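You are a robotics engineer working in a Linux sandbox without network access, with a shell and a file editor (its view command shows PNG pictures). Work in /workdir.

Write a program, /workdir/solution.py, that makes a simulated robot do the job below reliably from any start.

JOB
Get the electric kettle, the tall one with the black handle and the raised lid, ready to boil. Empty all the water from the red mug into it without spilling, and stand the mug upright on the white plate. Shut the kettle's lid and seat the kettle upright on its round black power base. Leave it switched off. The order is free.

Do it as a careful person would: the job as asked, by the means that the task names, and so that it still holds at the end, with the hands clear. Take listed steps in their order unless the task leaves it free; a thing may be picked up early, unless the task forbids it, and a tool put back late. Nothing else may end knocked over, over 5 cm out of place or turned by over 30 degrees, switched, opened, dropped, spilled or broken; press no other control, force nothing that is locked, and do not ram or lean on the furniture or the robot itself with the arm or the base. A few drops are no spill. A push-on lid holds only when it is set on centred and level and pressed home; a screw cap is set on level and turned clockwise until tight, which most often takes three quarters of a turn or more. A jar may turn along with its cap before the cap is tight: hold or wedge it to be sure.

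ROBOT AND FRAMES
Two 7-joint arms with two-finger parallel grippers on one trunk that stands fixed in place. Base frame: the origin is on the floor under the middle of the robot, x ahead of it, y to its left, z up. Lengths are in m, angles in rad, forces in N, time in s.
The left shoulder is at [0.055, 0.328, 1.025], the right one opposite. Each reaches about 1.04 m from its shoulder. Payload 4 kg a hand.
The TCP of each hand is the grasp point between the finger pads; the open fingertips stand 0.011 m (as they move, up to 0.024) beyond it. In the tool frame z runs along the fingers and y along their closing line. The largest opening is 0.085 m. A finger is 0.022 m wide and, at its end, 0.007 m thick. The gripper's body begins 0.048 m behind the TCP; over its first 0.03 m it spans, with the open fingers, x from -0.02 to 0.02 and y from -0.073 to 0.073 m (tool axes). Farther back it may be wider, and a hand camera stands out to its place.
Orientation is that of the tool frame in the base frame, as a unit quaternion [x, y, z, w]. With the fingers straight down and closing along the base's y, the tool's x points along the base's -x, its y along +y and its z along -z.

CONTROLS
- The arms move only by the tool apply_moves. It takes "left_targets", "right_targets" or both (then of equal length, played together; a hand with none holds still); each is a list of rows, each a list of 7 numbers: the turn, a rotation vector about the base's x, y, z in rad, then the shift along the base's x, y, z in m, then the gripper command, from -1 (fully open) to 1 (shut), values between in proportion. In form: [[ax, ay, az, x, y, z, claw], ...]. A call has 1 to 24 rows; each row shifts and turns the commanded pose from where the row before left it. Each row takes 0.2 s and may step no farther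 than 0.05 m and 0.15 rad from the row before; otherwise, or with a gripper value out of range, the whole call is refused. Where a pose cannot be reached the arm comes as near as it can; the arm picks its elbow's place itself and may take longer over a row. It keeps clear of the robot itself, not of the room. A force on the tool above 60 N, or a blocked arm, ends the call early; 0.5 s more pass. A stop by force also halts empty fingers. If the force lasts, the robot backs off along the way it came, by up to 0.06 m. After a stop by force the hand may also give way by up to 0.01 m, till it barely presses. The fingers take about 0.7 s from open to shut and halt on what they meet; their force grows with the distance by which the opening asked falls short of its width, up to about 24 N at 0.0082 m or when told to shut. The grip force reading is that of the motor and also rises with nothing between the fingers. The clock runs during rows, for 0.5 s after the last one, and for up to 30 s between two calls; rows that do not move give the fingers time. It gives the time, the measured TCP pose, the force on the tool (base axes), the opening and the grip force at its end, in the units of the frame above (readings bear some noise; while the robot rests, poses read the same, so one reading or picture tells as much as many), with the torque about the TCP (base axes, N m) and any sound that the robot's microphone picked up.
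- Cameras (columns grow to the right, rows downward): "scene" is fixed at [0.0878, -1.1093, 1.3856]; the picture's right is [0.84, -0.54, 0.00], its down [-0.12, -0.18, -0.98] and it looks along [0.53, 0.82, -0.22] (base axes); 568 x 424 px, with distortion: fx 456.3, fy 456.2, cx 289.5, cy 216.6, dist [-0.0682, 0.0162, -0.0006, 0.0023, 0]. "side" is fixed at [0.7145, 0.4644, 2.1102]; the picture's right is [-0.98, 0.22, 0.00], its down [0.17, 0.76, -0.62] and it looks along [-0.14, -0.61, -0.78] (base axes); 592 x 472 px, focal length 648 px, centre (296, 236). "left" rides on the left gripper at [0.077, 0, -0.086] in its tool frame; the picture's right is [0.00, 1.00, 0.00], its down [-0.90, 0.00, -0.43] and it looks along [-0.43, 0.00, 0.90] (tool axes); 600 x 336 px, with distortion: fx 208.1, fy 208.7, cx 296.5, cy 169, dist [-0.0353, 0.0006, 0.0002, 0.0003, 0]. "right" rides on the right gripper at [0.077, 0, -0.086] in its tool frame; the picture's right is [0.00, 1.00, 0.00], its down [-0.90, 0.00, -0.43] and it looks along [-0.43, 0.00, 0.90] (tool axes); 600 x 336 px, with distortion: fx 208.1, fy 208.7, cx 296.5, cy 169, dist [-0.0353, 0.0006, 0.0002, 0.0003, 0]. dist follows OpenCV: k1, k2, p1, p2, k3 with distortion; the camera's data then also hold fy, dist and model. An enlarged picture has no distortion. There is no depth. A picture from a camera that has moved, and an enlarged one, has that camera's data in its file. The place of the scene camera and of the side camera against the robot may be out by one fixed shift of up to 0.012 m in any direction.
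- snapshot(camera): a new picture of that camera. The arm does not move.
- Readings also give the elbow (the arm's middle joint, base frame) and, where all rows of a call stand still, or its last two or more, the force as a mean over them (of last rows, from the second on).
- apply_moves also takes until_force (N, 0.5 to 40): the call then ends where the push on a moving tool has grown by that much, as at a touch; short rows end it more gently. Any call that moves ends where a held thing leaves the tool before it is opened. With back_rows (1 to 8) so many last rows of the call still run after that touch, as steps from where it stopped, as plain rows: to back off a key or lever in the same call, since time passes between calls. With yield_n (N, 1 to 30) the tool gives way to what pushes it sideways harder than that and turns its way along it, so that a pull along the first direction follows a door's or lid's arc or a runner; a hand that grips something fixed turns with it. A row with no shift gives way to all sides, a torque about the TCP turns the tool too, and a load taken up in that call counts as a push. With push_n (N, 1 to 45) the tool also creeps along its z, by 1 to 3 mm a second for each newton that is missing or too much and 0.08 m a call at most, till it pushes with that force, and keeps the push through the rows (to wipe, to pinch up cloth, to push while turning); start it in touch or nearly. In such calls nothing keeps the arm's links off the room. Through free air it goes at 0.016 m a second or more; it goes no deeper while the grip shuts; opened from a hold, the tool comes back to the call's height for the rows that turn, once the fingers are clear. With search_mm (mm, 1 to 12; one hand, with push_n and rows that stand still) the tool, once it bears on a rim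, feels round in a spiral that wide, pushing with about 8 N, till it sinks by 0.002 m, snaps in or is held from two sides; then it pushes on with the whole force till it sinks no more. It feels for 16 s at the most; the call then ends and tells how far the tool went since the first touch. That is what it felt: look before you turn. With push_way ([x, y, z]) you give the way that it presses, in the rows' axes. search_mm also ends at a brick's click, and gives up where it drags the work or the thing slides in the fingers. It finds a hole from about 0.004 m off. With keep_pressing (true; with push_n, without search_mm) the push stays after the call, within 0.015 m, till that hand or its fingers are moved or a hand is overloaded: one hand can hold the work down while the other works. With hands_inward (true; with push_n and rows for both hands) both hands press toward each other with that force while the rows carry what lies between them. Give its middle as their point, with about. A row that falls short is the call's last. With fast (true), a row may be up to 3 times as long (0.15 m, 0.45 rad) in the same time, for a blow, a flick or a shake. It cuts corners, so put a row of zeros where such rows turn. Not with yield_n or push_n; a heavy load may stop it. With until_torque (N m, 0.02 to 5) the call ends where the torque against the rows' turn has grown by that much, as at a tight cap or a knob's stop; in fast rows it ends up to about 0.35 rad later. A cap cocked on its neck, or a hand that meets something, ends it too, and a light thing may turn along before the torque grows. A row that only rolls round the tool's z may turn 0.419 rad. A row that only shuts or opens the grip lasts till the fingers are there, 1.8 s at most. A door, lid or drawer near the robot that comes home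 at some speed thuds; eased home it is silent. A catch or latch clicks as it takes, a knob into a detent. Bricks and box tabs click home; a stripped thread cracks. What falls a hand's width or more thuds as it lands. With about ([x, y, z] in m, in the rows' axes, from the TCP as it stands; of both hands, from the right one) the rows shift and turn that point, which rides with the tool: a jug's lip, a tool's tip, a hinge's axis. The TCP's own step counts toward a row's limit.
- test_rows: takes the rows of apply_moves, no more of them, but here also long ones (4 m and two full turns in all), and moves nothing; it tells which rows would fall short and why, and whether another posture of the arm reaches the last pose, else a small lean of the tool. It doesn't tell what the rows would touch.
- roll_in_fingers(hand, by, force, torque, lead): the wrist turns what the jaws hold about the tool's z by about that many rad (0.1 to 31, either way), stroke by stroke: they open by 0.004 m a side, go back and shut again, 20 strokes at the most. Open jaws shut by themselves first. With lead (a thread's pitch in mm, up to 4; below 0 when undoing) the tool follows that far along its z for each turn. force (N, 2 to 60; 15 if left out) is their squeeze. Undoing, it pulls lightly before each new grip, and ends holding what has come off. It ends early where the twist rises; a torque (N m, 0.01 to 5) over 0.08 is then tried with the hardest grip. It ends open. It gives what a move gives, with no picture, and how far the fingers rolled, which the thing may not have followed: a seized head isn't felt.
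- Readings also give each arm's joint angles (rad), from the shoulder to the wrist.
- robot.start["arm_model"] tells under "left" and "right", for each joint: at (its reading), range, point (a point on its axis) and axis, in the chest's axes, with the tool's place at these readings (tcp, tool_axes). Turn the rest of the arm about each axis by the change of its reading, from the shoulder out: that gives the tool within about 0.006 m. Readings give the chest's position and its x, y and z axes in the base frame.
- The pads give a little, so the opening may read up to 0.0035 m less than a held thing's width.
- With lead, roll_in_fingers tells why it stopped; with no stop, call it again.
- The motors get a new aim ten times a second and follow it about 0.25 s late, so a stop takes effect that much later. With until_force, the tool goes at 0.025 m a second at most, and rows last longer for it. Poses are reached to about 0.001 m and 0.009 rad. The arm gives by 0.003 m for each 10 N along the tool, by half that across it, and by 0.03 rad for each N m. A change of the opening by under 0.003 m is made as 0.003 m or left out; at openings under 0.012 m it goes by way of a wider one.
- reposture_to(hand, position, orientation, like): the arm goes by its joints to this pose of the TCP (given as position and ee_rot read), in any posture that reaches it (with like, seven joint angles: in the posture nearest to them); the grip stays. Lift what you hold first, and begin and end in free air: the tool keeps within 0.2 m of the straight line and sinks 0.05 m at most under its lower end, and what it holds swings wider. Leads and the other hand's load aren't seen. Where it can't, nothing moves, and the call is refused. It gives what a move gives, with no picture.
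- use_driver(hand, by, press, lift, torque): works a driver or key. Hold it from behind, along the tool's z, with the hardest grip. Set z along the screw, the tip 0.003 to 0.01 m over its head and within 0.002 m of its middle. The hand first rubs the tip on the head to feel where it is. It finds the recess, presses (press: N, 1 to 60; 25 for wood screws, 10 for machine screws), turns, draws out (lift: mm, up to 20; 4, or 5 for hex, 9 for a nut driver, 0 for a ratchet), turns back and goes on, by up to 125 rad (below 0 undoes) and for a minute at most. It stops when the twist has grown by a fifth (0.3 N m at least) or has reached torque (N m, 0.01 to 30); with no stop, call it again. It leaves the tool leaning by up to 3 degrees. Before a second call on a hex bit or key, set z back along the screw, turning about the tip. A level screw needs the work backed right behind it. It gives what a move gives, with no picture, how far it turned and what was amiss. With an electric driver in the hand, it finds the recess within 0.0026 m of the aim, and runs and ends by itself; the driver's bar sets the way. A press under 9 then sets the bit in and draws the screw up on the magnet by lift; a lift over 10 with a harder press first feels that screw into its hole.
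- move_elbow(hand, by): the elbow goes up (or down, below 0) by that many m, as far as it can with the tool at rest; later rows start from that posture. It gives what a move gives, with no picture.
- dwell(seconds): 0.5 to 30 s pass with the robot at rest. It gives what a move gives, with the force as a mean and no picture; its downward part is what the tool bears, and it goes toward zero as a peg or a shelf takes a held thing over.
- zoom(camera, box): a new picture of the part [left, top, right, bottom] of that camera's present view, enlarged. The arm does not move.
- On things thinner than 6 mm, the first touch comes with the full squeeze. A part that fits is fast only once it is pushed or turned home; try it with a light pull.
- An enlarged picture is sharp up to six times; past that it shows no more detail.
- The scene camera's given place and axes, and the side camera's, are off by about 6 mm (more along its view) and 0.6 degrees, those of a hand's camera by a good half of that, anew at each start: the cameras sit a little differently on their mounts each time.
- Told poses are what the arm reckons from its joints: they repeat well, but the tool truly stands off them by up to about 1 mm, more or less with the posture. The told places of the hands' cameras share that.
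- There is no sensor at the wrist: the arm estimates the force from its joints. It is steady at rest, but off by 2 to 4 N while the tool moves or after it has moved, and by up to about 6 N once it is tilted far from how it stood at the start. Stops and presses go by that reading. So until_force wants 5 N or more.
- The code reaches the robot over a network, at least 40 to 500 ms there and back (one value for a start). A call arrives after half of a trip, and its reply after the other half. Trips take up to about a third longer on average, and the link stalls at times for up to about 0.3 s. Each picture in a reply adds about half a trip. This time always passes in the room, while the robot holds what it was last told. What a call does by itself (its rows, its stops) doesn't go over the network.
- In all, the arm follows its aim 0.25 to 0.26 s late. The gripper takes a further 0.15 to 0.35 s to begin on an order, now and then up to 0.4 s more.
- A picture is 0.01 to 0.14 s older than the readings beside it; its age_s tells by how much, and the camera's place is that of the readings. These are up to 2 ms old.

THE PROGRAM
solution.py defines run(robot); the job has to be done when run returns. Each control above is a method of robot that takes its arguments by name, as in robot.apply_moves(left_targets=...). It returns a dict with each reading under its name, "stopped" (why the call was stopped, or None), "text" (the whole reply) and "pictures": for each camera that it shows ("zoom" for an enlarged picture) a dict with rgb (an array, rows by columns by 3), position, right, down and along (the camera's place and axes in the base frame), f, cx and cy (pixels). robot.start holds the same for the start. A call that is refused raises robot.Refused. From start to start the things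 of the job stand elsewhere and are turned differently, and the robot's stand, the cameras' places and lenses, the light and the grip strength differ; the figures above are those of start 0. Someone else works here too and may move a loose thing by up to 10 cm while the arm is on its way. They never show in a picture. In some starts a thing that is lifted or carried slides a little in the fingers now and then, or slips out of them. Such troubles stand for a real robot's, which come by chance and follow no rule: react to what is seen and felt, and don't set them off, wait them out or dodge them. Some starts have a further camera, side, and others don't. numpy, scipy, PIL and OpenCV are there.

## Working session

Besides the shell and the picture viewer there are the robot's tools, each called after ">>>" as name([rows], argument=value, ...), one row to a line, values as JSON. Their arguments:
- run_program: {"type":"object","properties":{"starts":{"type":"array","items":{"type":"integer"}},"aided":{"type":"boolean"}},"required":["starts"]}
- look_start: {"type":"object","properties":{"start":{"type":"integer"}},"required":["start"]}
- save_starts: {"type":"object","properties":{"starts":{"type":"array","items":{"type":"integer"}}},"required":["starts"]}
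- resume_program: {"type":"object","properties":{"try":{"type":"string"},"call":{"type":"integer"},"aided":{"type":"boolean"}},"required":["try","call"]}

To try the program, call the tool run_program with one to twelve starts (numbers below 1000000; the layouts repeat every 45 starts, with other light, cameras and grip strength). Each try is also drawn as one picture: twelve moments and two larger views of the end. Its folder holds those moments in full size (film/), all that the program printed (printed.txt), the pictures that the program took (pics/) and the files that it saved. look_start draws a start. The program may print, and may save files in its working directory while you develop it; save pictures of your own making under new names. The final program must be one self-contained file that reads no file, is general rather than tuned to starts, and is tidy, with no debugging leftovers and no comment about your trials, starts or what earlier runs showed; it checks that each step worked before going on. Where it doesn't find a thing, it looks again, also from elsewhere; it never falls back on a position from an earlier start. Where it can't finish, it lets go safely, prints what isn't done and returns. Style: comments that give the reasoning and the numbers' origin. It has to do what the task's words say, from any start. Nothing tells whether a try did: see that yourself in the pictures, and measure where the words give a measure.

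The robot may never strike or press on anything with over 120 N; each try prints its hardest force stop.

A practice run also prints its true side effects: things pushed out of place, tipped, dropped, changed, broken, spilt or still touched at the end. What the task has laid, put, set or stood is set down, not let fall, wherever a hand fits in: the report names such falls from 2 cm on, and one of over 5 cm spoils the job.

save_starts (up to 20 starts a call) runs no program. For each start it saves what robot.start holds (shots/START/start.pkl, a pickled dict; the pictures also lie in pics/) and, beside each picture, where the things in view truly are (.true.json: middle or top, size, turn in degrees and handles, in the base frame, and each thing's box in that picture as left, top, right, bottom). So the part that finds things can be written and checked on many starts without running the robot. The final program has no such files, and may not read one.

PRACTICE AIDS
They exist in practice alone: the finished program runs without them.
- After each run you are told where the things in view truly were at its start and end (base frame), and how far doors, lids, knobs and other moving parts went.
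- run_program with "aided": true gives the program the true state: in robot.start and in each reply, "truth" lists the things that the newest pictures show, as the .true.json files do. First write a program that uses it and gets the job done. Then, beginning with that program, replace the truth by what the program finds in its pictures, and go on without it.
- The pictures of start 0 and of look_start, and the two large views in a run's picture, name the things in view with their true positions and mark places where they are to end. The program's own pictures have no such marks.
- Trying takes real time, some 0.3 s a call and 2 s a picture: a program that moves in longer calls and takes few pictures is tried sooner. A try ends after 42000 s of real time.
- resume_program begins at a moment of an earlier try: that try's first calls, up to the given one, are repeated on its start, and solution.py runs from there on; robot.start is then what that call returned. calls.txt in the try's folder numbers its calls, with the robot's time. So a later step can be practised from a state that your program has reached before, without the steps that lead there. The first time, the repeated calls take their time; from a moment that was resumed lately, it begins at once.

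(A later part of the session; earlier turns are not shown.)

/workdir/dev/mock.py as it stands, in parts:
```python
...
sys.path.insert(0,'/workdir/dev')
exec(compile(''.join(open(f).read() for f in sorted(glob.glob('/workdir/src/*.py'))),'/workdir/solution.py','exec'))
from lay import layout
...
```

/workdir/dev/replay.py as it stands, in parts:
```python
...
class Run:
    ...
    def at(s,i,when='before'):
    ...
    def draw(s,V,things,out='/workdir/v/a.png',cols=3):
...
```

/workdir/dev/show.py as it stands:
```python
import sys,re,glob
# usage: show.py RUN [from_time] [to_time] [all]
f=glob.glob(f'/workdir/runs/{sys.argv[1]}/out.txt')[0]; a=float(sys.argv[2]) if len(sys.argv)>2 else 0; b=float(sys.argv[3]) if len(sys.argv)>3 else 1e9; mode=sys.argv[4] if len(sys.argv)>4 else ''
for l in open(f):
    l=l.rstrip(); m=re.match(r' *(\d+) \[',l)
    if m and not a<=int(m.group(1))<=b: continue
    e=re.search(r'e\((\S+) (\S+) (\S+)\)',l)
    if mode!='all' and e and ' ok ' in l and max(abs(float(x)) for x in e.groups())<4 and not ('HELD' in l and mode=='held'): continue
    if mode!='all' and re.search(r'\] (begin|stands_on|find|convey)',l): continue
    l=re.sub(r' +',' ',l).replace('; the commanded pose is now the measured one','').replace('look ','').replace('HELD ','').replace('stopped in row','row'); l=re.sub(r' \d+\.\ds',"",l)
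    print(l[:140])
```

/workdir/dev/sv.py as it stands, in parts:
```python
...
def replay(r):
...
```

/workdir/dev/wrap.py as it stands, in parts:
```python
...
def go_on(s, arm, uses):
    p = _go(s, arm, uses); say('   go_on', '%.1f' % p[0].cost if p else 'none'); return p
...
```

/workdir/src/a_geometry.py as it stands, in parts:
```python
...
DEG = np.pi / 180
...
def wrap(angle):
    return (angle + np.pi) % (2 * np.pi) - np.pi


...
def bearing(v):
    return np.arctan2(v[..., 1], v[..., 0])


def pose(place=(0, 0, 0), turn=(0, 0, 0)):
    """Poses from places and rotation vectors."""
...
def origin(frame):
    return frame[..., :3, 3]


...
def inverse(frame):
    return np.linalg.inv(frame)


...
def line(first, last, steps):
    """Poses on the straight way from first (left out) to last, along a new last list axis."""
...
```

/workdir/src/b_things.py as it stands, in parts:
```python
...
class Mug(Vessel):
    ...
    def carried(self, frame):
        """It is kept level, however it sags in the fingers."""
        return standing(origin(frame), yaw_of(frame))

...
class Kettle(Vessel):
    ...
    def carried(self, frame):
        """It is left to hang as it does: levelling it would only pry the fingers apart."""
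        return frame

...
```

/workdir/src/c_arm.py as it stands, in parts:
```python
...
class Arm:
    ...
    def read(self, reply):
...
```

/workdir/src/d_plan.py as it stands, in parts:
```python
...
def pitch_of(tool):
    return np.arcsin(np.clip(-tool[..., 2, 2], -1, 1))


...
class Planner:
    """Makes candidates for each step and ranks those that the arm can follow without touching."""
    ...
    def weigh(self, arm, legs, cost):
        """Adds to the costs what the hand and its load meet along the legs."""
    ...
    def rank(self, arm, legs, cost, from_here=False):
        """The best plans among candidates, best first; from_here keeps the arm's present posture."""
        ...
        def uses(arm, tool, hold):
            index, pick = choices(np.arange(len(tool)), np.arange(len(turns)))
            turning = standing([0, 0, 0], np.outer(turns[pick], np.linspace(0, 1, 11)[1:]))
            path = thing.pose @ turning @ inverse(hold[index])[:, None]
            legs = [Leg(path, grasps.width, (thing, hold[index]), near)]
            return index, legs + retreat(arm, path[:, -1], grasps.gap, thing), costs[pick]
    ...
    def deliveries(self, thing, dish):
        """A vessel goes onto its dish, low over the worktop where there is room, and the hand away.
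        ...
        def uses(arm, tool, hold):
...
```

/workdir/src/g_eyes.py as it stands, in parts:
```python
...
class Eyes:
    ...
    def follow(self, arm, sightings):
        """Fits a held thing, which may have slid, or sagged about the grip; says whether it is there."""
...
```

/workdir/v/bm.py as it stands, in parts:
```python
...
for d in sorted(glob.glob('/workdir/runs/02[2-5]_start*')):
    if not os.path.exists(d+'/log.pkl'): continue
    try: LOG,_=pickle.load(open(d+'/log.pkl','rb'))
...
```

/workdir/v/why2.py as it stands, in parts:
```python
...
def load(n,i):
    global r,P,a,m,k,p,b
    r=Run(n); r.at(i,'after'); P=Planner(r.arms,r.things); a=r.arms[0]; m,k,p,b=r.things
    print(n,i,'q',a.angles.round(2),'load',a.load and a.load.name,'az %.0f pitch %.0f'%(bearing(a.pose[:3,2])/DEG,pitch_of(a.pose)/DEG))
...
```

View /workdir/v/a.png

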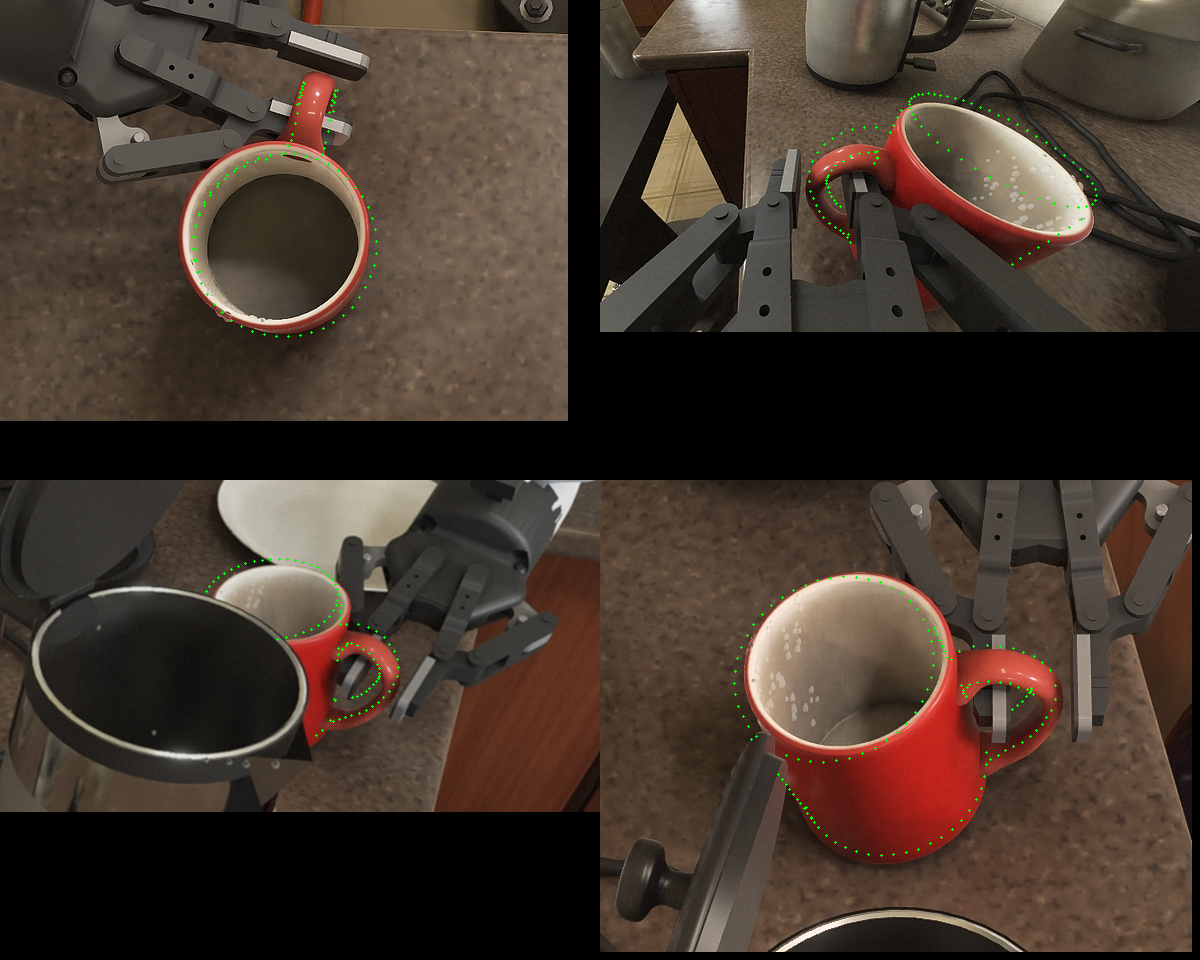

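```bash
cd /workdir && cat > v/q13b.py <<'EOF'
exec(open('/workdir/dev/replay.py').read())
r=Run('026_start13')
r.at(43,'after'); a=r.arms[0]; hold=a.hold
r.at(40,'after'); m=r.by['mug']; a.hold=hold
goal=m.carried(m.pose)@inverse(hold)
po,sl=a.chain.follow(a.angles[None],line(a.pose,goal,4)[None]); a.angles=po[0,-1]; a.pose=goal; m.pose=goal@hold
print(a.angles,sl,origin(goal),pitch_of(goal)/DEG)
P=Planner(r.arms,r.things); uses=P.deliveries(m,r.by['plate'])
idx,legs,cost=uses(a,a.pose[None],a.hold[None])
for i,l in enumerate(legs): print(i,np.isfinite(P.weigh(a,[l],cost)).sum())
c=P.weigh(a,legs,cost); ok=np.flatnonzero(np.isfinite(c)); print(len(ok))
paths=np.concatenate([l.path[ok] for l in legs],1)
po,sl=a.chain.follow(np.tile(a.angles,(len(ok),1)),paths); print((sl>0).sum(), np.bincount((np.abs(po).sum(2)>0).sum(1)),[l.path.shape[1] for l in legs])
print([p.cost for p in P.go_on(a,uses)[:3]])
print([(round(p.cost,1),p.angles.round(1)) for p in P.rank(a,legs,cost)[:3]])
EOF
python3 v/q13b.py; for n in 37 15 18 39 1; do echo == $n; python3 dev/show.py 026_start$n | grep -v "exit 0\|trusted\|spot" | cut -c1-110; done
```

```text
[-0.762  0.717 -1.258  1.684  2.297 -1.135 -1.052] [0.757] [ 0.419 -0.04   1.218] 7.707377779708481
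0 432
1 256
2 144
3 0
4 0
0
0 [] [4, 6, 9, 1, 8]
[]
[]
== 37
 36 [42/33] empty_mug
 36 [66/57] plan right cost 2.1 az 3 pitch 22
 103 [89/73] lift right F [-1. 0. 1.] gap 0.0385
 106 [94/77] go_on 0.6
 120 [110/89] end pose: tilt 3 yaw 60 [-0. -0. 0.003] q [-0.2 0.5 -1. 1.9 1.8 1.4 -1.7]
 120 [110/89] set_down right F [ 2. 0. -14.] gap 0.0416
 130 [117/93] release right F [ 0. 1. -1.] gap 0.0395
 148 [151/122] swivel kettle
 148 [151/122] plan right cost 4.1 az -35 pitch 40
 199 [173/136] release right F [2. 4. 3.] gap 0.026
 205 [179/140] exit 1.4 [-0.039 0.135 0.051]
 216 [190/148] plan right cost 1.9 az -6 pitch 35
 244 [211/161] lift right F [1. 2. 4.] gap 0.0148
 248 [219/167] go_on none
 248 [219/167] put_back right F [ 1. 0. -5.] gap 0.0125
 253 [220/167] release right F [-0. 0. -2.] gap 0.0125
 266 [231/173] RETRY no way found to carry it on [2. 0. 1.] 0.0237
 266 [231/173] empty_mug
 266 [253/195] plan right cost 2.4 az -19 pitch 35
 298 [274/208] lift right F [-0. 0. 2.] gap 0.0143
 303 [282/214] go_on 4.7
 327 [310/237] end pose: tilt 112 yaw 166 [-0.065 0.055 0.307] q [ 1.9 -0.6 2.5 1.5 2.1 -1.7 -1.6]
 327 [314/241] lid True 81.8 #64
 346 [322/245] place_mug
 346 [322/245] go_on 0.9
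 361 [348/266] end pose: tilt 0 yaw 100 [-0. 0. 0.006] q [ 1.8 -0.7 2.6 2. 1.5 -0.8 -0.4]
 361 [348/266] set_down right F [ 1. 1. -4.] gap 0.012
 368 [353/269] release right F [ 0. 2. -2.] gap 0.012
 382 [371/282] on seat [ 0.002 -0.003 -0. ] tilt 0.3 True
 382 [371/282] shut_lid
 382 [378/289] plan right cost 1.8 az -60 pitch 25
 409 [397/302] lid False 3.0 #82
 409 [397/302] plan right cost 0.2 az -0 pitch 65
 425 [417/313] > appl heard: click
 429 [419/313] seat_kettle
 429 [427/321] on seat [-0.302 0.084 -0.016] tilt 0.1 False
 429 [442/336] swivel kettle
 429 [442/336] plan right cost 2.6 az -74 pitch 50
 473 [467/351] release right F [-1. 5. -1.] gap 0.026
 487 [484/363] plan right cost 2.8 az 41 pitch 14
 523 [505/377] lift right F [ 0. -2. 1.] gap 0.0385
 529 [515/385] go_on 1.5
 545 [540/406] end pose: tilt 4 yaw 120 [ 0. -0. 0.021] q [-0.9 0.9 -0.9 1.4 1.9 -0.4 -0.7]
 545 [540/406] set_down right F [ -0. -0. -19.] gap 0.0429
 559 [548/410] release right F [-1. 3. -4.] gap 0.04
 574 [568/425] on seat [-0.002 0.003 -0. ] tilt 0.2 True
 579 [570/425] place_mug
 579 [578/433] on seat [ 0.002 -0.003 -0.001] tilt 0.4 True
 579 [578/433] seat_kettle
 579 [586/441] on seat [-0.002 0.002 0. ] tilt 0.1 True
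Done: mug emptied and on the plate, lid shut, kettle on its base.
 579 [586/441] end
== 15
 33 [41/32] empty_mug
 33 [65/56] swivel mug
 33 [65/56] plan right cost 1.4 az 89 pitch 89
 115 [91/72] release right F [2. 3. 1.] gap 0.0772
 127 [108/84] plan right cost 2.5 az 51 pitch 35
 165 [131/100] lift right F [2. 2. 3.] gap 0.0143
 172 [146/112] go_on 2.0
 192 [174/136] end pose: tilt 112 yaw -60 [ 0.043 -0.074 0.322] q [ 0.1 0.1 -0.1 1.8 -2.2 0.4 2.7]
 192 [178/140] lid True 81.9 #34
 209 [186/144] place_mug
 209 [186/144] go_on 2.0
 227 [212/165] end pose: tilt 0 yaw -180 [ 0. -0. 0.006] q [ 1.2 1.1 1.3 2.1 -2.6 -0.8 1. ]
 227 [212/165] set_down right F [-2. -1. -4.] gap 0.0119
 233 [218/169] release right F [-1. -2. -3.] gap 0.0119
 239 [224/173] exit 1.0 [-0.013 0.075 0.024]
 247 [239/185] on seat [-0. -0. -0.] tilt 0.3 True
 247 [239/185] shut_lid
 247 [246/192] plan right cost 0.9 az -15 pitch 40
 275 [268/208] lid False 2.9 #52
 275 [268/208] plan right cost 0.2 az 45 pitch 55
 288 [285/219] > appl heard: click
 292 [287/219] seat_kettle
 292 [295/227] on seat [-0.143 0.308 -0.011] tilt 4.9 False
 292 [309/241] plan right cost 1.4 az 29 pitch 22
 326 [331/256] lift right F [ 1. 3. -1.] gap 0.0384
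 334 [341/264] go_on 0.1
 339 [343/264] > appl row 4 (right hand): the held thing left the tool
 339 [343/264] RETRY row 4 (right hand): the held thing left the tool [ 3. 3. -11.] 0.0258
 339 [343/264] seat_kettle
 339 [343/264] go_on 0.4
 340 [349/268] kettle NOT SEEN a0.17/1173 e(-14 -62 45) y129/-148 t10/41 gap0.0258 F[ 4. 2. -12.] tq0.77 z0.06
 346 [355/272] kettle NOT SEEN a0.16/1137 e(-14 -62 45) y129/-148 t10/41 gap0.0258 F[ 4. 2. -12.] tq0.77 z0.06
 352 [357/272] put_back right F [ 4. 2. -12.] gap 0.0258
 362 [364/272] release right F [-3. 3. 11.] gap 0.0255
 364 [383/290] identify kettle NOT SEEN a0.25/1457 e(34 74 -26) y116/-162 t0/26 #71
 364 [383/290] kettle NOT SEEN a0.25/1457 e(25 -31 38) y131/-162 t7/26 #72
 382 [390/294] RETRY the kettle is not seen in the hand [ 3. 4. -0.] 0.0551
 382 [390/294] seat_kettle
 382 [397/301] on seat [-0.201 0.366 -0.005] tilt 4.9 False
 382 [410/314] plan right cost 0.8 az 84 pitch 14
 412 [432/329] lift right F [4. 3. 0.] gap 0.0384
 416 [437/333] go_on 0.5
 432 [462/354] RETRY the kettle has slid in the fingers [ 3. 3. -17.] 0.0425
 432 [462/354] seat_kettle
 432 [462/354] go_on 0.2
 443 [487/375] end pose: tilt 4 yaw 130 [-0.003 0. 0.023] q [-0.2 0.5 0.1 1.8 1.2 -1.2 -0.3]
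 443 [487/375] set_down right F [ 4. 3. -18.] gap 0.0425
 454 [494/379] release right F [ 2. 4. -6.] gap 0.0384
 471 [514/394] on seat [-0.004 0.003 0.003] tilt 2.2 True
 484 [515/394] place_mug
 484 [523/402] on seat [-0. -0. -0.001] tilt 0.2 True
 484 [523/402] seat_kettle
 484 [531/410] on seat [-0.004 0.003 0.002] tilt 2.3 True
Done: mug emptied and on the plate, lid shut, kettle on its base.
 484 [531/410] end
== 18
 32 [41/32] empty_mug
 32 [65/56] swivel mug
 32 [65/56] plan right cost 0.8 az 47 pitch 89
 99 [89/70] release right F [0. 1. 6.] gap 0.0772
 109 [104/80] plan right cost 2.5 az 50 pitch 25
 139 [128/96] lift right F [0. 3. 4.] gap 0.0124
 140 [133/100] go_on 1.4
 161 [160/123] end pose: tilt 112 yaw -121 [-0.008 -0.085 0.307] q [-1.5 -0.7 -1.8 1.6 -2.3 -0.8 2. ]
 161 [163/126] lid True 81.9 #32
 177 [171/130] place_mug
 177 [171/130] go_on 1.2
 193 [200/154] end pose: tilt 0 yaw -160 [0. 0. 0.006] q [-2.4 -1. -2. 1.7 -2.4 -0.5 1.3]
 193 [200/154] set_down right F [1. 0. 0.] gap 0.012
 199 [206/158] release right F [-0. 2. 2.] gap 0.012
 211 [227/174] on seat [ 0.002 -0. -0. ] tilt 0.4 True
 211 [227/174] shut_lid
 211 [234/181] swivel kettle
 211 [234/181] plan left cost 5.2 az -85 pitch 40
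 249 [261/197] release left F [5. 3. 0.] gap 0.026
 254 [267/201] exit 1.8 [-0.045 -0.012 0.017]
 263 [278/209] plan right cost 0.9 az -0 pitch 40
 289 [302/225] lid False 3.0 #57
 289 [302/225] plan right cost 0.4 az -0 pitch 45
 302 [323/237] > appl heard: click
 305 [325/237] seat_kettle
 305 [333/245] on seat [-0.22 0.235 -0.021] tilt 2.3 False
 305 [349/261] plan right cost 1.6 az 17 pitch 8
 339 [371/276] lift right F [0. 3. 2.] gap 0.0372
 342 [376/280] go_on 0.9
 357 [401/301] end pose: tilt 2 yaw 110 [-0.001 -0.001 0.016] q [-0.5 0.9 -1.2 1.7 -0.3 -0.7 1.4]
 357 [401/301] set_down right F [ 0. 1. -13.] gap 0.0376
 367 [409/305] release right F [-1. 3. -0.] gap 0.0369
 382 [429/320] power base ok a0.62/240 e(4 -1 -3) t1/2 #82
 382 [429/320] on seat [-0.004 -0. 0.003] tilt 1.6 True
 387 [431/320] place_mug
 387 [439/328] on seat [ 0.002 -0.001 -0.001] tilt 0.6 True
 387 [439/328] seat_kettle
 387 [447/336] power base ok a0.57/362 e(4 -1 -3) t1/2 #86
 387 [447/336] on seat [-0.004 -0. 0.002] tilt 1.7 True
Done: mug emptied and on the plate, lid shut, kettle on its base.
 387 [447/336] end
== 39
 30 [42/33] empty_mug
 30 [66/57] swivel kettle
 30 [66/57] plan right cost 4.9 az 4 pitch 40
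 114 [91/73] release right F [ 2. -8. 0.] gap 0.026
 121 [97/77] exit 1.5 [-0. -0.103 0.037]
 131 [108/85] swivel mug
 131 [108/85] plan right cost 1.2 az -92 pitch 89
 175 [134/101] release right F [ 1. -3. 6.] gap 0.0772
 187 [151/113] plan right cost 6.1 az 49 pitch 35
 225 [174/129] lift right F [-3. -1. 3.] gap 0.014
 229 [184/137] go_on 4.3
 249 [212/161] end pose: tilt 112 yaw -84 [-0.03 -0.079 0.307] q [-1.3 -0.6 -1.4 1.6 -0.2 0.7 -0.1]
 249 [216/165] lid True 81.8 #40
 265 [224/169] place_mug
 265 [224/169] go_on 5.2
 277 [250/190] end pose: tilt 0 yaw -70 [0. 0. 0.006] q [ 1.5 -0.9 1.7 2.4 0.3 -0.3 0.8]
 277 [250/190] set_down right F [-4. -0. -2.] gap 0.0124
 282 [256/194] release right F [-2. -2. 1.] gap 0.0124
 287 [262/198] exit 2.9 [-0.041 -0.025 0.015]
 294 [277/210] on seat [-0. -0.001 -0.001] tilt 0.3 True
 294 [277/210] shut_lid
 294 [285/218] plan right cost 1.8 az 75 pitch 25
 312 [304/231] lid False 2.9 #58
 312 [304/231] plan right cost 0.2 az 30 pitch 65
 326 [325/243] > appl heard: click
 329 [327/243] seat_kettle
 329 [335/251] on seat [-0.173 0.327 -0.014] tilt 4.6 False
 329 [351/267] plan right cost 3.3 az 88 pitch 22
 365 [373/282] lift right F [-0. -3. -0.] gap 0.0376
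 368 [378/286] go_on 2.2
 385 [402/306] RETRY the kettle has slid in the fingers [ -1. -1. -14.] 0.0388
 385 [402/306] seat_kettle
 385 [402/306] go_on 0.0
 396 [427/327] end pose: tilt 4 yaw -130 [-0.003 -0. 0.018] q [-0.2 0.6 -0.8 1.8 -1.3 -1.4 0.6]
 396 [427/327] set_down right F [ -0. -2. -12.] gap 0.0388
 407 [435/331] release right F [-2. -7. -1.] gap 0.0369
 423 [456/347] on seat [-0.001 -0.002 -0. ] tilt 2.2 True
 434 [457/347] place_mug
 434 [465/355] on seat [-0. -0. -0.001] tilt 0.3 True
 434 [465/355] seat_kettle
 434 [473/363] on seat [-0.001 -0.002 -0.001] tilt 2.5 True
Done: mug emptied and on the plate, lid shut, kettle on its base.
 434 [473/363] end
== 1
 39 [42/33] empty_mug
 39 [66/57] swivel mug
 39 [66/57] plan right cost 1.1 az 15 pitch 89
 139 [90/71] release right F [-3. -1. 3.] gap 0.0772
 154 [106/82] swivel kettle
 154 [106/82] plan right cost 3.0 az 99 pitch 50
 212 [131/98] release right F [-5. 3. -1.] gap 0.0256
 220 [137/102] exit 1.5 [-0.119 0.065 0.063]
 232 [148/110] plan right cost 2.0 az 50 pitch 35
 279 [171/126] lift right F [-0. -1. 1.] gap 0.014
 285 [181/134] go_on 0.9
 312 [209/158] end pose: tilt 112 yaw -40 [ 0.066 -0.055 0.307] q [ 0.1 0.1 -0. 1.7 -1.3 0.6 1.9]
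 312 [213/162] lid True 81.8 #40
 337 [221/166] place_mug
 337 [221/166] go_on 5.4
 359 [248/188] end pose: tilt 0 yaw -70 [-0.009 -0.018 0.006] q [-1.8 1.1 -1.5 2.2 -0.6 0. 1.9]
 359 [248/188] set_down right F [ 0. 0. -3.] gap 0.012
 369 [254/192] release right F [ 0. 0. -3.] gap 0.012
 376 [260/196] exit 2.8 [-0.042 -0.023 0.015]
 384 [275/208] on seat [-0. 0.002 -0. ] tilt 0.2 True
 384 [275/208] shut_lid
 384 [283/216] plan left cost 0.6 az -60 pitch 40
 414 [307/231] lid False 2.9 #58
 414 [307/231] plan right cost 0.2 az 45 pitch 65
 436 [326/242] > appl heard: click
 440 [328/242] seat_kettle
 440 [336/250] on seat [-0.151 0.391 -0.044] tilt 3.0 False
 440 [351/265] plan right cost 3.0 az -27 pitch 8
 491 [373/280] lift right F [ 1. 2. -1.] gap 0.0376
 495 [378/284] go_on 0.8
 515 [402/304] end pose: tilt 3 yaw 70 [ 0.001 -0.001 0.016] q [ 0.4 0.5 0.1 1.8 -1.1 -0.8 1.1]
 515 [402/304] set_down right F [ -0. 2. -18.] gap 0.0376
 532 [411/308] release right F [ 3. 2. -5.] gap 0.0356
 550 [431/323] on seat [-0.001 -0.002 0. ] tilt 3.6 True
 562 [432/323] place_mug
 562 [440/331] on seat [ 0. 0.002 -0.001] tilt 0.0 True
 562 [440/331] seat_kettle
 562 [448/339] on seat [-0.001 -0.002 0. ] tilt 3.6 True
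Done: mug emptied and on the plate, lid shut, kettle on its base.
 562 [448/339] end
```

```bash
cd /workdir && python3 dev/show.py 026_start15 300 390 held | cut -c1-130; for n in 31 42 23 44 9 30; do echo == $n; python3 dev/show.py 026_start$n | grep -i "retry\|NOT SEEN\|>\|on seat\|none\|Done\| e(" | cut -c1-110; done; cat > v/q15.py <<'EOF'
exec(open('/workdir/dev/replay.py').read())
r=Run('026_start15')
VV=[]
for i,e in enumerate(r.LOG):
    if 64<=i<=70:
        a=e['before']['arms']['right']; T=e['T']['electric kettle']
        print(i,e['what'],e['thing'],e['first'],e['last'],origin(a[0]),'az %.0f pitch %.0f roll %.0f'%(bearing(a[0][:3,2])/DEG,pitch_of(a[0])/DEG,np.arcsin(a[0][2,1])/DEG),a[2],T['centre'],T['yaw'],T['tilt'])
for i in (66,67,68):
    e,V=r.at(i,'after'); VV+=[v for v in V if v.camera.name!='side'][:3]
r.draw(VV,[],cols=3)
EOF
python3 v/q15.py
```

```text
 326 [331/256] lift right F [ 1. 3. -1.] gap 0.0384
 330 [336/260] kettle ok a0.70/1350 e(-0 0 1) y129/129 t10/10 gap0.0473 F[ 4. 2. -16.] tq0.77 z0.001 #66
 334 [341/264] kettle ok a0.70/1327 e(0 0 0) y129/129 t10/10 gap0.0473 F[ 3. 2. -16.] tq0.76 z0.029 #67
 334 [341/264] go_on 0.1
 339 [343/264] > appl row 4 (right hand): the held thing left the tool
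 339 [343/264] RETRY row 4 (right hand): the held thing left the tool [ 3. 3. -11.] 0.0258
 339 [343/264] seat_kettle
 339 [343/264] go_on 0.4
 340 [349/268] kettle NOT SEEN a0.17/1173 e(-14 -62 45) y129/-148 t10/41 gap0.0258 F[ 4. 2. -12.] tq0.77 z0.063 #68
 346 [355/272] kettle NOT SEEN a0.16/1137 e(-14 -62 45) y129/-148 t10/41 gap0.0258 F[ 4. 2. -12.] tq0.77 z0.063 #69
 352 [357/272] put_back right F [ 4. 2. -12.] gap 0.0258
 362 [364/272] release right F [-3. 3. 11.] gap 0.0255
 364 [383/290] identify kettle NOT SEEN a0.25/1457 e(34 74 -26) y116/-162 t0/26 #71
 364 [383/290] kettle NOT SEEN a0.25/1457 e(25 -31 38) y131/-162 t7/26 #72
 364 [383/290] exit 0.4 [-0.068 -0.041 0.013]
 382 [390/294] RETRY the kettle is not seen in the hand [ 3. 4. -0.] 0.0551
 382 [390/294] seat_kettle
 382 [397/301] on seat [-0.201 0.366 -0.005] tilt 4.9 False
 382 [410/314] plan right cost 0.8 az 84 pitch 14
Done: mug emptied and on the plate, lid shut, kettle on its base.
== 31
 299 [267/200] on seat [ 0. -0. -0.] tilt 0.4 True
 336 [314/231] > appl heard: click
 340 [324/239] on seat [-0.254 0.431 -0.013] tilt 0.9 False
 421 [418/312] power base ok a0.60/357 e(-3 2 4) t1/0 #83
 421 [418/312] on seat [-0. 0.001 -0.002] tilt 0.5 True
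 432 [426/319] on seat [ 0. -0. -0.] tilt 0.3 True
 432 [434/327] on seat [0. 0.004 0.001] tilt 0.4 True
Done: mug emptied and on the plate, lid shut, kettle on its base.
== 42
 31 [48/39] identify mug NOT SEEN a0.10/432 e(-101 14 1) y-12/-162 t0/0 #4
 203 [220/170] on seat [-0. 0. -0.001] tilt 0.3 True
 244 [270/204] > appl heard: click
 248 [280/212] on seat [-0.211 0.454 -0.015] tilt 0.2 False
 325 [378/289] on seat [-0.001 -0. -0. ] tilt 0.1 True
 333 [387/297] on seat [-0. 0. -0.001] tilt 0.2 True
 333 [395/305] on seat [-0.002 -0. 0. ] tilt 0.1 True
Done: mug emptied and on the plate, lid shut, kettle on its base.
== 23
 411 [282/209] on seat [ 0.001 0.001 -0. ] tilt 0.1 True
 468 [330/245] > appl heard: click
 472 [340/253] on seat [-0.195 0.381 -0.025] tilt 1.5 False
 552 [408/309] RETRY the kettle has slid in the fingers [ 1. -0. -17.] 0.038
 612 [463/349] on seat [ 0.001 -0.003 0.011] tilt 4.9 False
 612 [463/349] RETRY the kettle does not stand well on the power base [ 1. -1. -2.] 0.0549
 612 [470/356] on seat [ 0.001 -0.003 0.011] tilt 4.9 False
 722 [563/426] on seat [ 0.001 -0.005 0.011] tilt 4.7 False
 722 [563/426] RETRY the kettle does not stand well on the power base [ 1. -1. -1.] 0.0553
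 722 [570/433] on seat [ 0.001 -0.005 0.011] tilt 4.7 False
 770 [611/465] kettle ok a0.69/1323 e(5 -3 33) y137/137 t2/3 old gap0.0364 F[ 2. -2. -17.] tq0.80 z0.061 #122
 775 [617/469] kettle ok a0.69/1317 e(5 -3 33) y137/137 t2/3 old gap0.0364 F[ 2. -2. -17.] tq0.80 z0.061 #123
 782 [625/476] kettle ok a0.70/1311 e(-2 -1 32) y138/137 t2/3 old gap0.0368 F[ 2. -0. -16.] tq0.79 z0.060 #125
 788 [633/483] kettle ok a0.71/1319 e(-10 1 18) y138/137 t1/3 old gap0.0368 F[ 1. -1. -15.] tq0.78 z0.046 #127
 826 [665/505] on seat [ 0.001 -0.003 0.011] tilt 4.6 False
 826 [665/505] RETRY the kettle does not stand well on the power base [ 1. -2. -1.] 0.0549
 826 [672/512] on seat [ 0.001 -0.003 0.011] tilt 4.6 False
 937 [766/583] on seat [-0.001 -0.003 0.011] tilt 4.8 False
 937 [766/583] RETRY the kettle does not stand well on the power base [ 1. -1. -2.] 0.0553
 937 [773/590] on seat [-0.001 -0.003 0.011] tilt 4.8 False
 1048 [868/662] on seat [ 0.001 -0.002 0.012] tilt 1.9 True
 1056 [878/670] on seat [ 0.001 0. -0.001] tilt 0.2 True
 1056 [886/678] on seat [ 0.001 -0.002 0.012] tilt 2.1 True
Done: mug emptied and on the plate, lid shut, kettle on its base.
== 44
 207 [227/176] on seat [ 0. -0. -0.] tilt 0.4 True
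 254 [282/211] > appl heard: click
 258 [292/219] on seat [-0.157 0.444 -0.014] tilt 0.5 False
 368 [417/309] kettle ok a0.61/1139 e(-4 -2 1) y108/107 t0/0 #80
 375 [424/313] kettle ok a0.60/1468 e(-4 -2 1) y108/107 t0/0 #81
 380 [429/317] kettle ok a0.62/1602 e(-4 -1 1) y108/107 t0/0 #82
 380 [432/320] on seat [-0.003 0.001 -0. ] tilt 0.5 True
 384 [437/323] mug ok a0.53/302 e(-4 -1 1) y-169/-169 t2/0 #84
 384 [441/327] on seat [-0.002 -0. 0. ] tilt 1.6 True
 384 [445/331] kettle ok a0.64/1359 e(-4 -2 1) y107/107 t0/0 #86
 384 [449/335] on seat [-0.004 0. -0. ] tilt 0.6 True
Done: mug emptied and on the plate, lid shut, kettle on its base.
== 9
 290 [232/163] on seat [ 0. -0. -0.001] tilt 0.4 True
 323 [274/190] > appl heard: click
 326 [282/196] on seat [-0.219 0.389 -0.014] tilt 0.2 False
 391 [357/251] on seat [-0. -0. 0.001] tilt 0.3 True
 396 [365/257] on seat [ 0. 0. -0.] tilt 0.2 True
 396 [371/263] on seat [-0. -0.001 -0. ] tilt 0.4 True
Done: mug emptied and on the plate, lid shut, kettle on its base.
== 30
 219 [220/168] on seat [ 0. -0. -0.] tilt 0.1 True
 304 [309/228] > appl heard: click
 308 [319/236] on seat [-0.241 0.499 -0.016] tilt 0.2 False
 358 [379/285] power base ok a0.63/458 e(-3 5 1) t1/1 #76
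 366 [387/292] power base ok a0.62/361 e(-3 5 1) t1/1 #78
 396 [415/311] on seat [-0.002 0.006 0.002] tilt 0.1 True
 406 [424/319] on seat [ 0. -0.001 -0. ] tilt 0.1 True
 406 [432/327] on seat [-0.001 0.006 0.001] tilt 0.3 True
Done: mug emptied and on the plate, lid shut, kettle on its base.
64 look kettle 249 252 [0.499 0.037 1.106] az 29 pitch 22 roll 23 0.0551 [0.606, 0.004, 1.031] 123.0 0
65 look kettle 253 256 [0.527 0.052 1.094] az 29 pitch 22 roll 23 0.0551 [0.606, 0.004, 1.031] 123.0 0
66 look kettle 257 260 [0.563 0.072 1.106] az 30 pitch 22 roll 23 0.0473 [0.605, 0.013, 1.045] 129.0 10
67 look kettle 261 264 [0.564 0.072 1.135] az 30 pitch 22 roll 23 0.0473 [0.605, 0.013, 1.074] 129.0 10
68 look kettle 265 268 [0.563 0.071 1.168] az 29 pitch 22 roll 23 0.0258 [0.618, 0.074, 1.063] -148.0 41
69 look kettle 269 272 [0.563 0.071 1.168] az 29 pitch 22 roll 23 0.0258 [0.618, 0.074, 1.063] -148.0 41
70 glance None 277 284 [0.552 0.082 1.155] az 31 pitch 18 roll 24 0.0561 [0.574, 0.058, 1.057] -162.0 26
```

View /workdir/v/a.png

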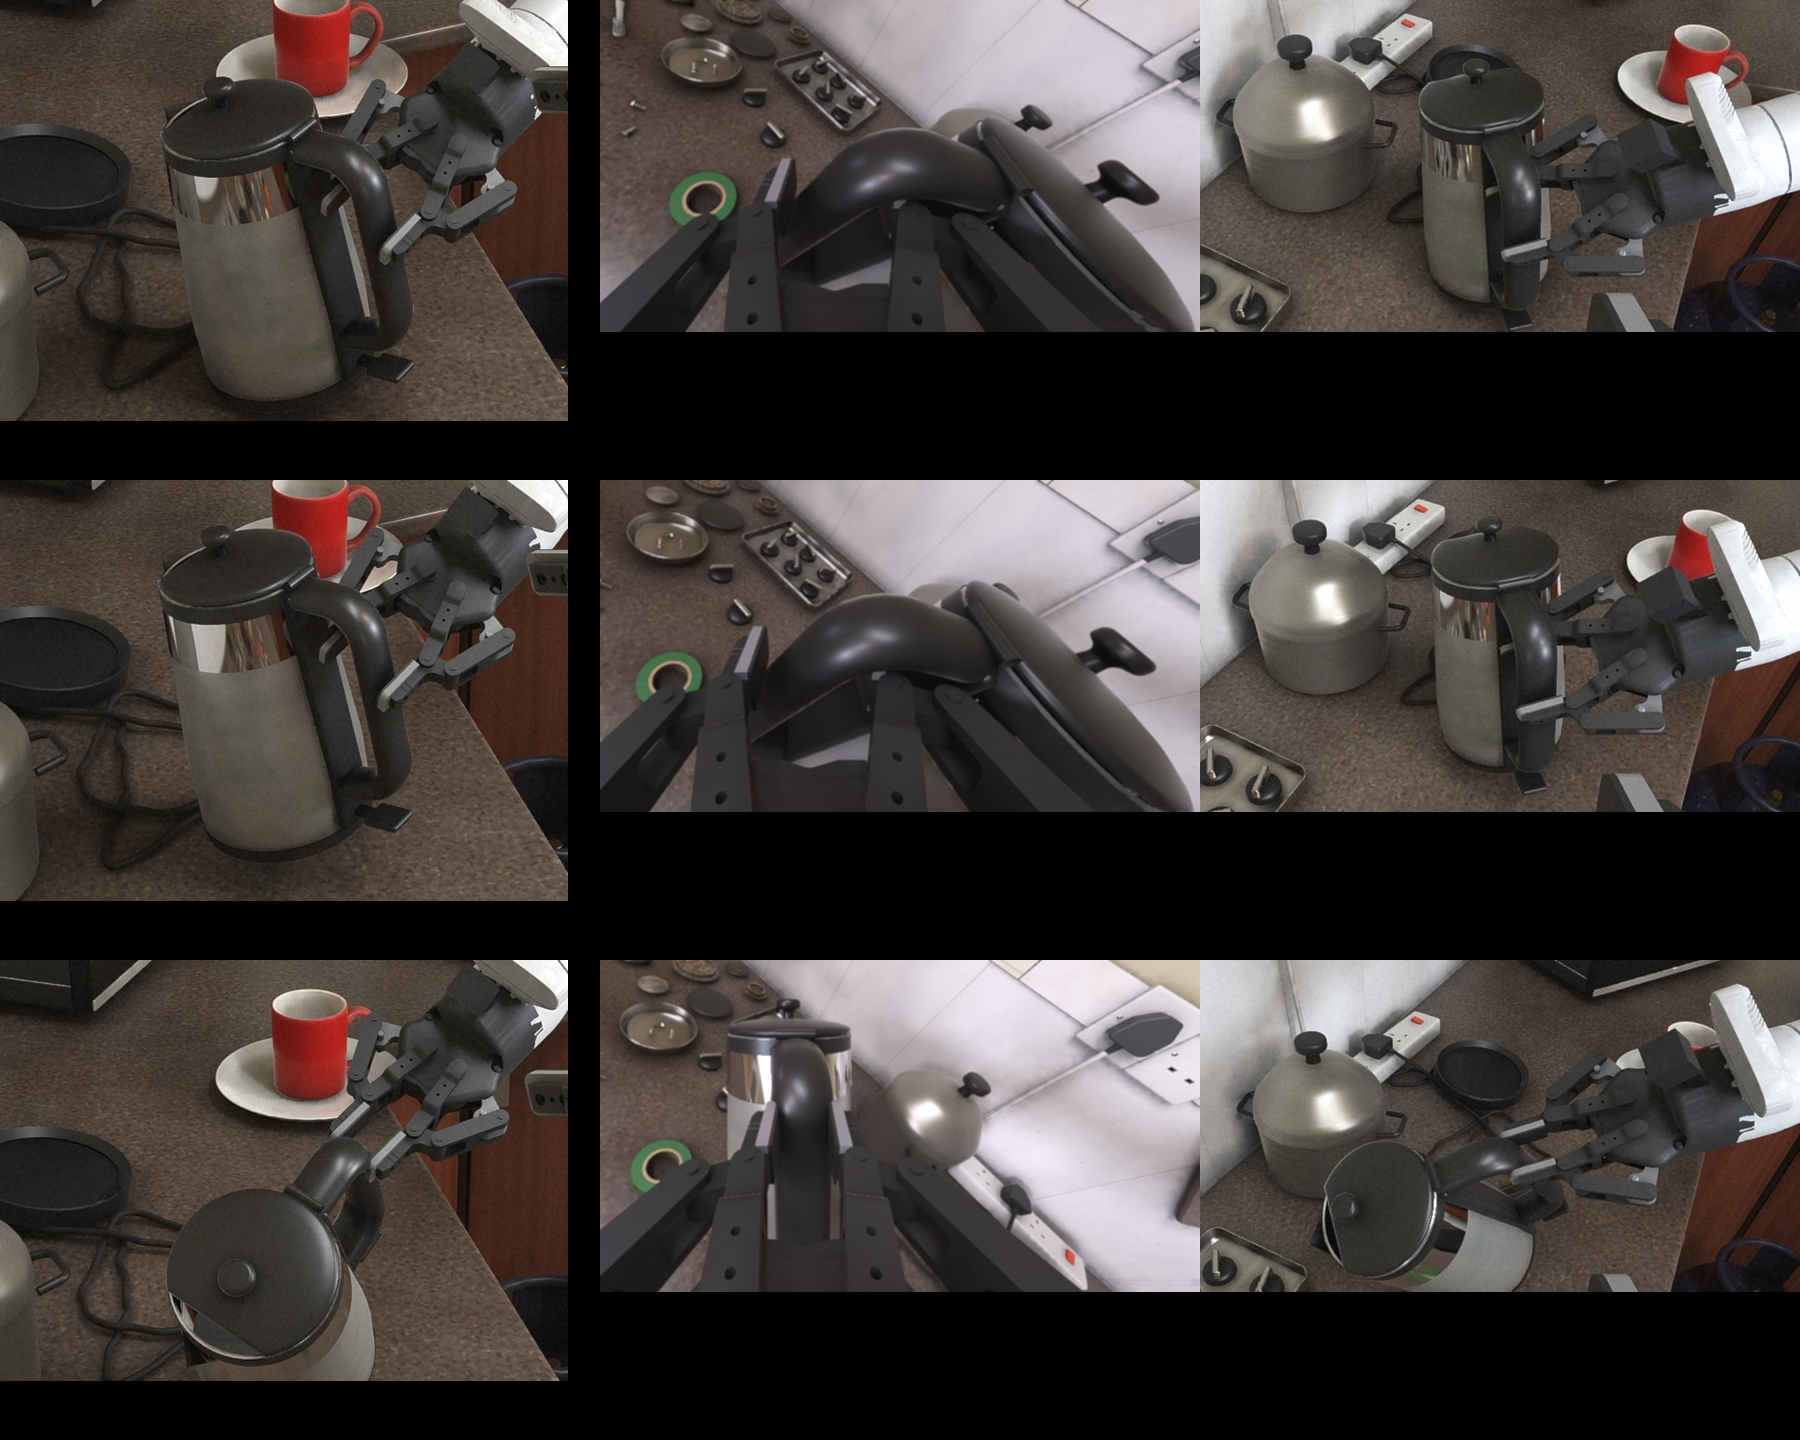

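```bash
cd /workdir && cat > v/kg.py <<'EOF'
import sys,pickle,glob
exec(''.join(open(f).read() for f in sorted(glob.glob('/workdir/src/*.py'))))
np.set_printoptions(precision=3,suppress=True,linewidth=170)
rows=[]
for d in sorted(sum([glob.glob('/workdir/runs/%s_start*'%r) for r in sys.argv[1:]],[])):
    LOG,_=pickle.load(open(d+'/log.pkl','rb')); cur=[]
    for i,e in enumerate(LOG):
        a=e['after']['arms']['right']
        if e['what']=='look' and e['thing']=='kettle':
            if a[3]=='kettle': cur.append((a,e))
            elif cur:
                a0=cur[0][0]; 
                def rel(a):
                    t=inverse(a[4]); return origin(t), wrap(bearing(t[:3,2]))/DEG
                p0,y0=rel(a0); p1,y1=rel(cur[-1][0])
                rows.append((round(pitch_of(a0[0])/DEG),'%-12s pitch %2.0f gap %s tilt %s tcp %s>%s az %.0f>%.0f'%(d.split('/')[-1].replace('start',''),pitch_of(a0[0])/DEG,'%.0f>%.0f max %.0f'%(a0[2]*1e3,cur[-1][0][2]*1e3,max(c[0][2] for c in cur)*1e3),'%d>%d'%(cur[0][1]['T']['electric kettle']['tilt'],max(c[1]['T']['electric kettle']['tilt'] for c in cur)),(p0*1e3).round().astype(int),(p1*1e3).round().astype(int),y0,y1))); cur=[]
for r in sorted(rows): print(r[1])
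EOF
python3 v/kg.py 024 025 026
```

```text
025_15       pitch  6 gap 42>48 max 49 tilt 1>7 tcp [112  -2 161]>[111  -4 160] az -90>-93
024_1        pitch  8 gap 38>37 max 41 tilt 2>7 tcp [113  -2 157]>[111  -2 164] az -93>-107
024_13       pitch  8 gap 38>39 max 39 tilt 2>2 tcp [113   2 157]>[113   3 157] az 92>93
024_2        pitch  8 gap 42>46 max 47 tilt 4>8 tcp [114  -1 159]>[113  -3 161] az -93>-96
024_21       pitch  8 gap 37>37 max 38 tilt 3>5 tcp [111   0 159]>[112  -9 170] az 92>92
024_28       pitch  8 gap 39>40 max 40 tilt 1>2 tcp [113  -2 157]>[111  -4 158] az -93>-94
025_18       pitch  8 gap 38>38 max 38 tilt 6>6 tcp [113  -2 157]>[113  -1 158] az -92>-92
025_7        pitch  8 gap 45>44 max 45 tilt 6>7 tcp [112  -2 161]>[111  -3 161] az -95>-100
026_1        pitch  8 gap 38>38 max 38 tilt 2>3 tcp [112  -2 158]>[111  -4 159] az -93>-95
026_23       pitch  8 gap 38>38 max 38 tilt 2>3 tcp [113   0 157]>[112  -1 159] az -93>-88
024_1        pitch  9 gap 37>37 max 37 tilt 1>2 tcp [112  -1 158]>[112  -1 158] az -93>-93
025_18       pitch  9 gap 37>37 max 37 tilt 6>6 tcp [112  -1 159]>[113  -1 157] az -93>-93
026_18       pitch  9 gap 37>38 max 38 tilt 3>3 tcp [113  -2 158]>[112  -1 157] az -93>-89
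026_23       pitch 10 gap 37>38 max 38 tilt 2>2 tcp [112  -1 158]>[112   0 158] az -95>-92
026_23       pitch 11 gap 36>37 max 37 tilt 2>2 tcp [112  -2 158]>[112   0 158] az -94>-92
026_23       pitch 11 gap 37>38 max 38 tilt 2>2 tcp [112  -1 158]>[111   0 158] az -95>-92
025_18       pitch 12 gap 36>36 max 36 tilt 6>6 tcp [112  -2 159]>[112  -1 160] az -95>-96
025_15       pitch 13 gap 41>41 max 42 tilt 1>4 tcp [112  -1 160]>[113   6 162] az -93>-98
024_21       pitch 14 gap 38>38 max 38 tilt 2>3 tcp [111   2 158]>[110  -3 161] az 92>89
024_5        pitch 14 gap 42>42 max 42 tilt 4>4 tcp [113  -1 159]>[113  -1 159] az -93>-93
024_5        pitch 14 gap 44>43 max 44 tilt 6>6 tcp [113  -1 159]>[112  -4 159] az -94>-95
024_8        pitch 14 gap 42>41 max 42 tilt 4>8 tcp [111   2 160]>[112  -1 159] az 93>104
025_14       pitch 14 gap 42>42 max 42 tilt 4>5 tcp [112  -2 159]>[109  -3 163] az -94>-94
025_25       pitch 14 gap 38>40 max 40 tilt 1>2 tcp [114   1 157]>[113   2 158] az 93>93
025_36       pitch 14 gap 39>40 max 40 tilt 1>2 tcp [112   1 157]>[111   3 158] az 93>95
026_15       pitch 14 gap 41>42 max 42 tilt 3>4 tcp [112  -2 158]>[112  -2 159] az -93>-85
026_30       pitch 14 gap 37>38 max 38 tilt 2>2 tcp [112   3 157]>[111   5 157] az 93>91
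026_37       pitch 14 gap 42>43 max 43 tilt 4>5 tcp [111  -2 159]>[111  -3 160] az -93>-91
026_9        pitch 14 gap 38>38 max 38 tilt 2>2 tcp [114  -1 156]>[113  -1 155] az -92>-91
024_8        pitch 16 gap 42>42 max 42 tilt 4>5 tcp [112   2 159]>[112   2 159] az 95>97
026_23       pitch 16 gap 36>37 max 37 tilt 3>3 tcp [112  -1 158]>[112  -1 157] az -94>-91
025_18       pitch 20 gap 37>37 max 37 tilt 5>5 tcp [113  -3 157]>[113  -2 157] az -90>-91
024_0        pitch 22 gap 43>43 max 43 tilt 5>5 tcp [114  -2 159]>[111  -2 159] az -94>-94
024_12       pitch 22 gap 42>42 max 42 tilt 4>5 tcp [112  -2 158]>[112  -1 157] az -94>-94
024_2        pitch 22 gap 41>40 max 41 tilt 3>7 tcp [113  -3 158]>[115   5 163] az -93>-102
024_34       pitch 22 gap 41>42 max 42 tilt 3>5 tcp [112  -1 158]>[111   4 161] az -93>-95
024_8        pitch 22 gap 40>40 max 40 tilt 3>3 tcp [112   2 158]>[111   2 158] az 93>93
025_15       pitch 22 gap 40>41 max 41 tilt 2>3 tcp [113  -1 158]>[112  -1 159] az -93>-93
025_26       pitch 22 gap 42>43 max 43 tilt 5>7 tcp [112   3 159]>[113   0 160] az 95>101
025_37       pitch 22 gap 41>41 max 41 tilt 3>3 tcp [112  -1 158]>[112  -2 158] az -93>-93
025_39       pitch 22 gap 38>38 max 38 tilt 2>2 tcp [111   1 156]>[110   1 157] az 92>93
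025_41       pitch 22 gap 37>37 max 37 tilt 3>3 tcp [113  -1 158]>[112  -1 156] az -92>-91
025_8        pitch 22 gap 41>41 max 41 tilt 3>4 tcp [111   2 158]>[113  -2 159] az 93>96
026_15       pitch 22 gap 47>26 max 47 tilt 10>41 tcp [112   0 160]>[112   0 161] az -102>-102
026_37       pitch 22 gap 42>42 max 42 tilt 3>3 tcp [113  -1 158]>[112  -1 158] az -93>-92
026_39       pitch 22 gap 38>39 max 39 tilt 2>3 tcp [112   1 157]>[109   1 158] az 91>85
026_42       pitch 22 gap 38>37 max 38 tilt 2>2 tcp [113  -3 156]>[111  -4 157] az -92>-91
025_18       pitch 23 gap 37>37 max 37 tilt 3>3 tcp [113  -2 158]>[112  -2 157] az -92>-92
025_19       pitch 23 gap 40>41 max 41 tilt 3>4 tcp [113   2 158]>[114   4 159] az 94>95
026_31       pitch 23 gap 40>41 max 41 tilt 1>2 tcp [111   1 158]>[110   2 158] az 93>91
026_44       pitch 23 gap 39>40 max 40 tilt 2>2 tcp [112  -1 157]>[113  -4 157] az -92>-91
```

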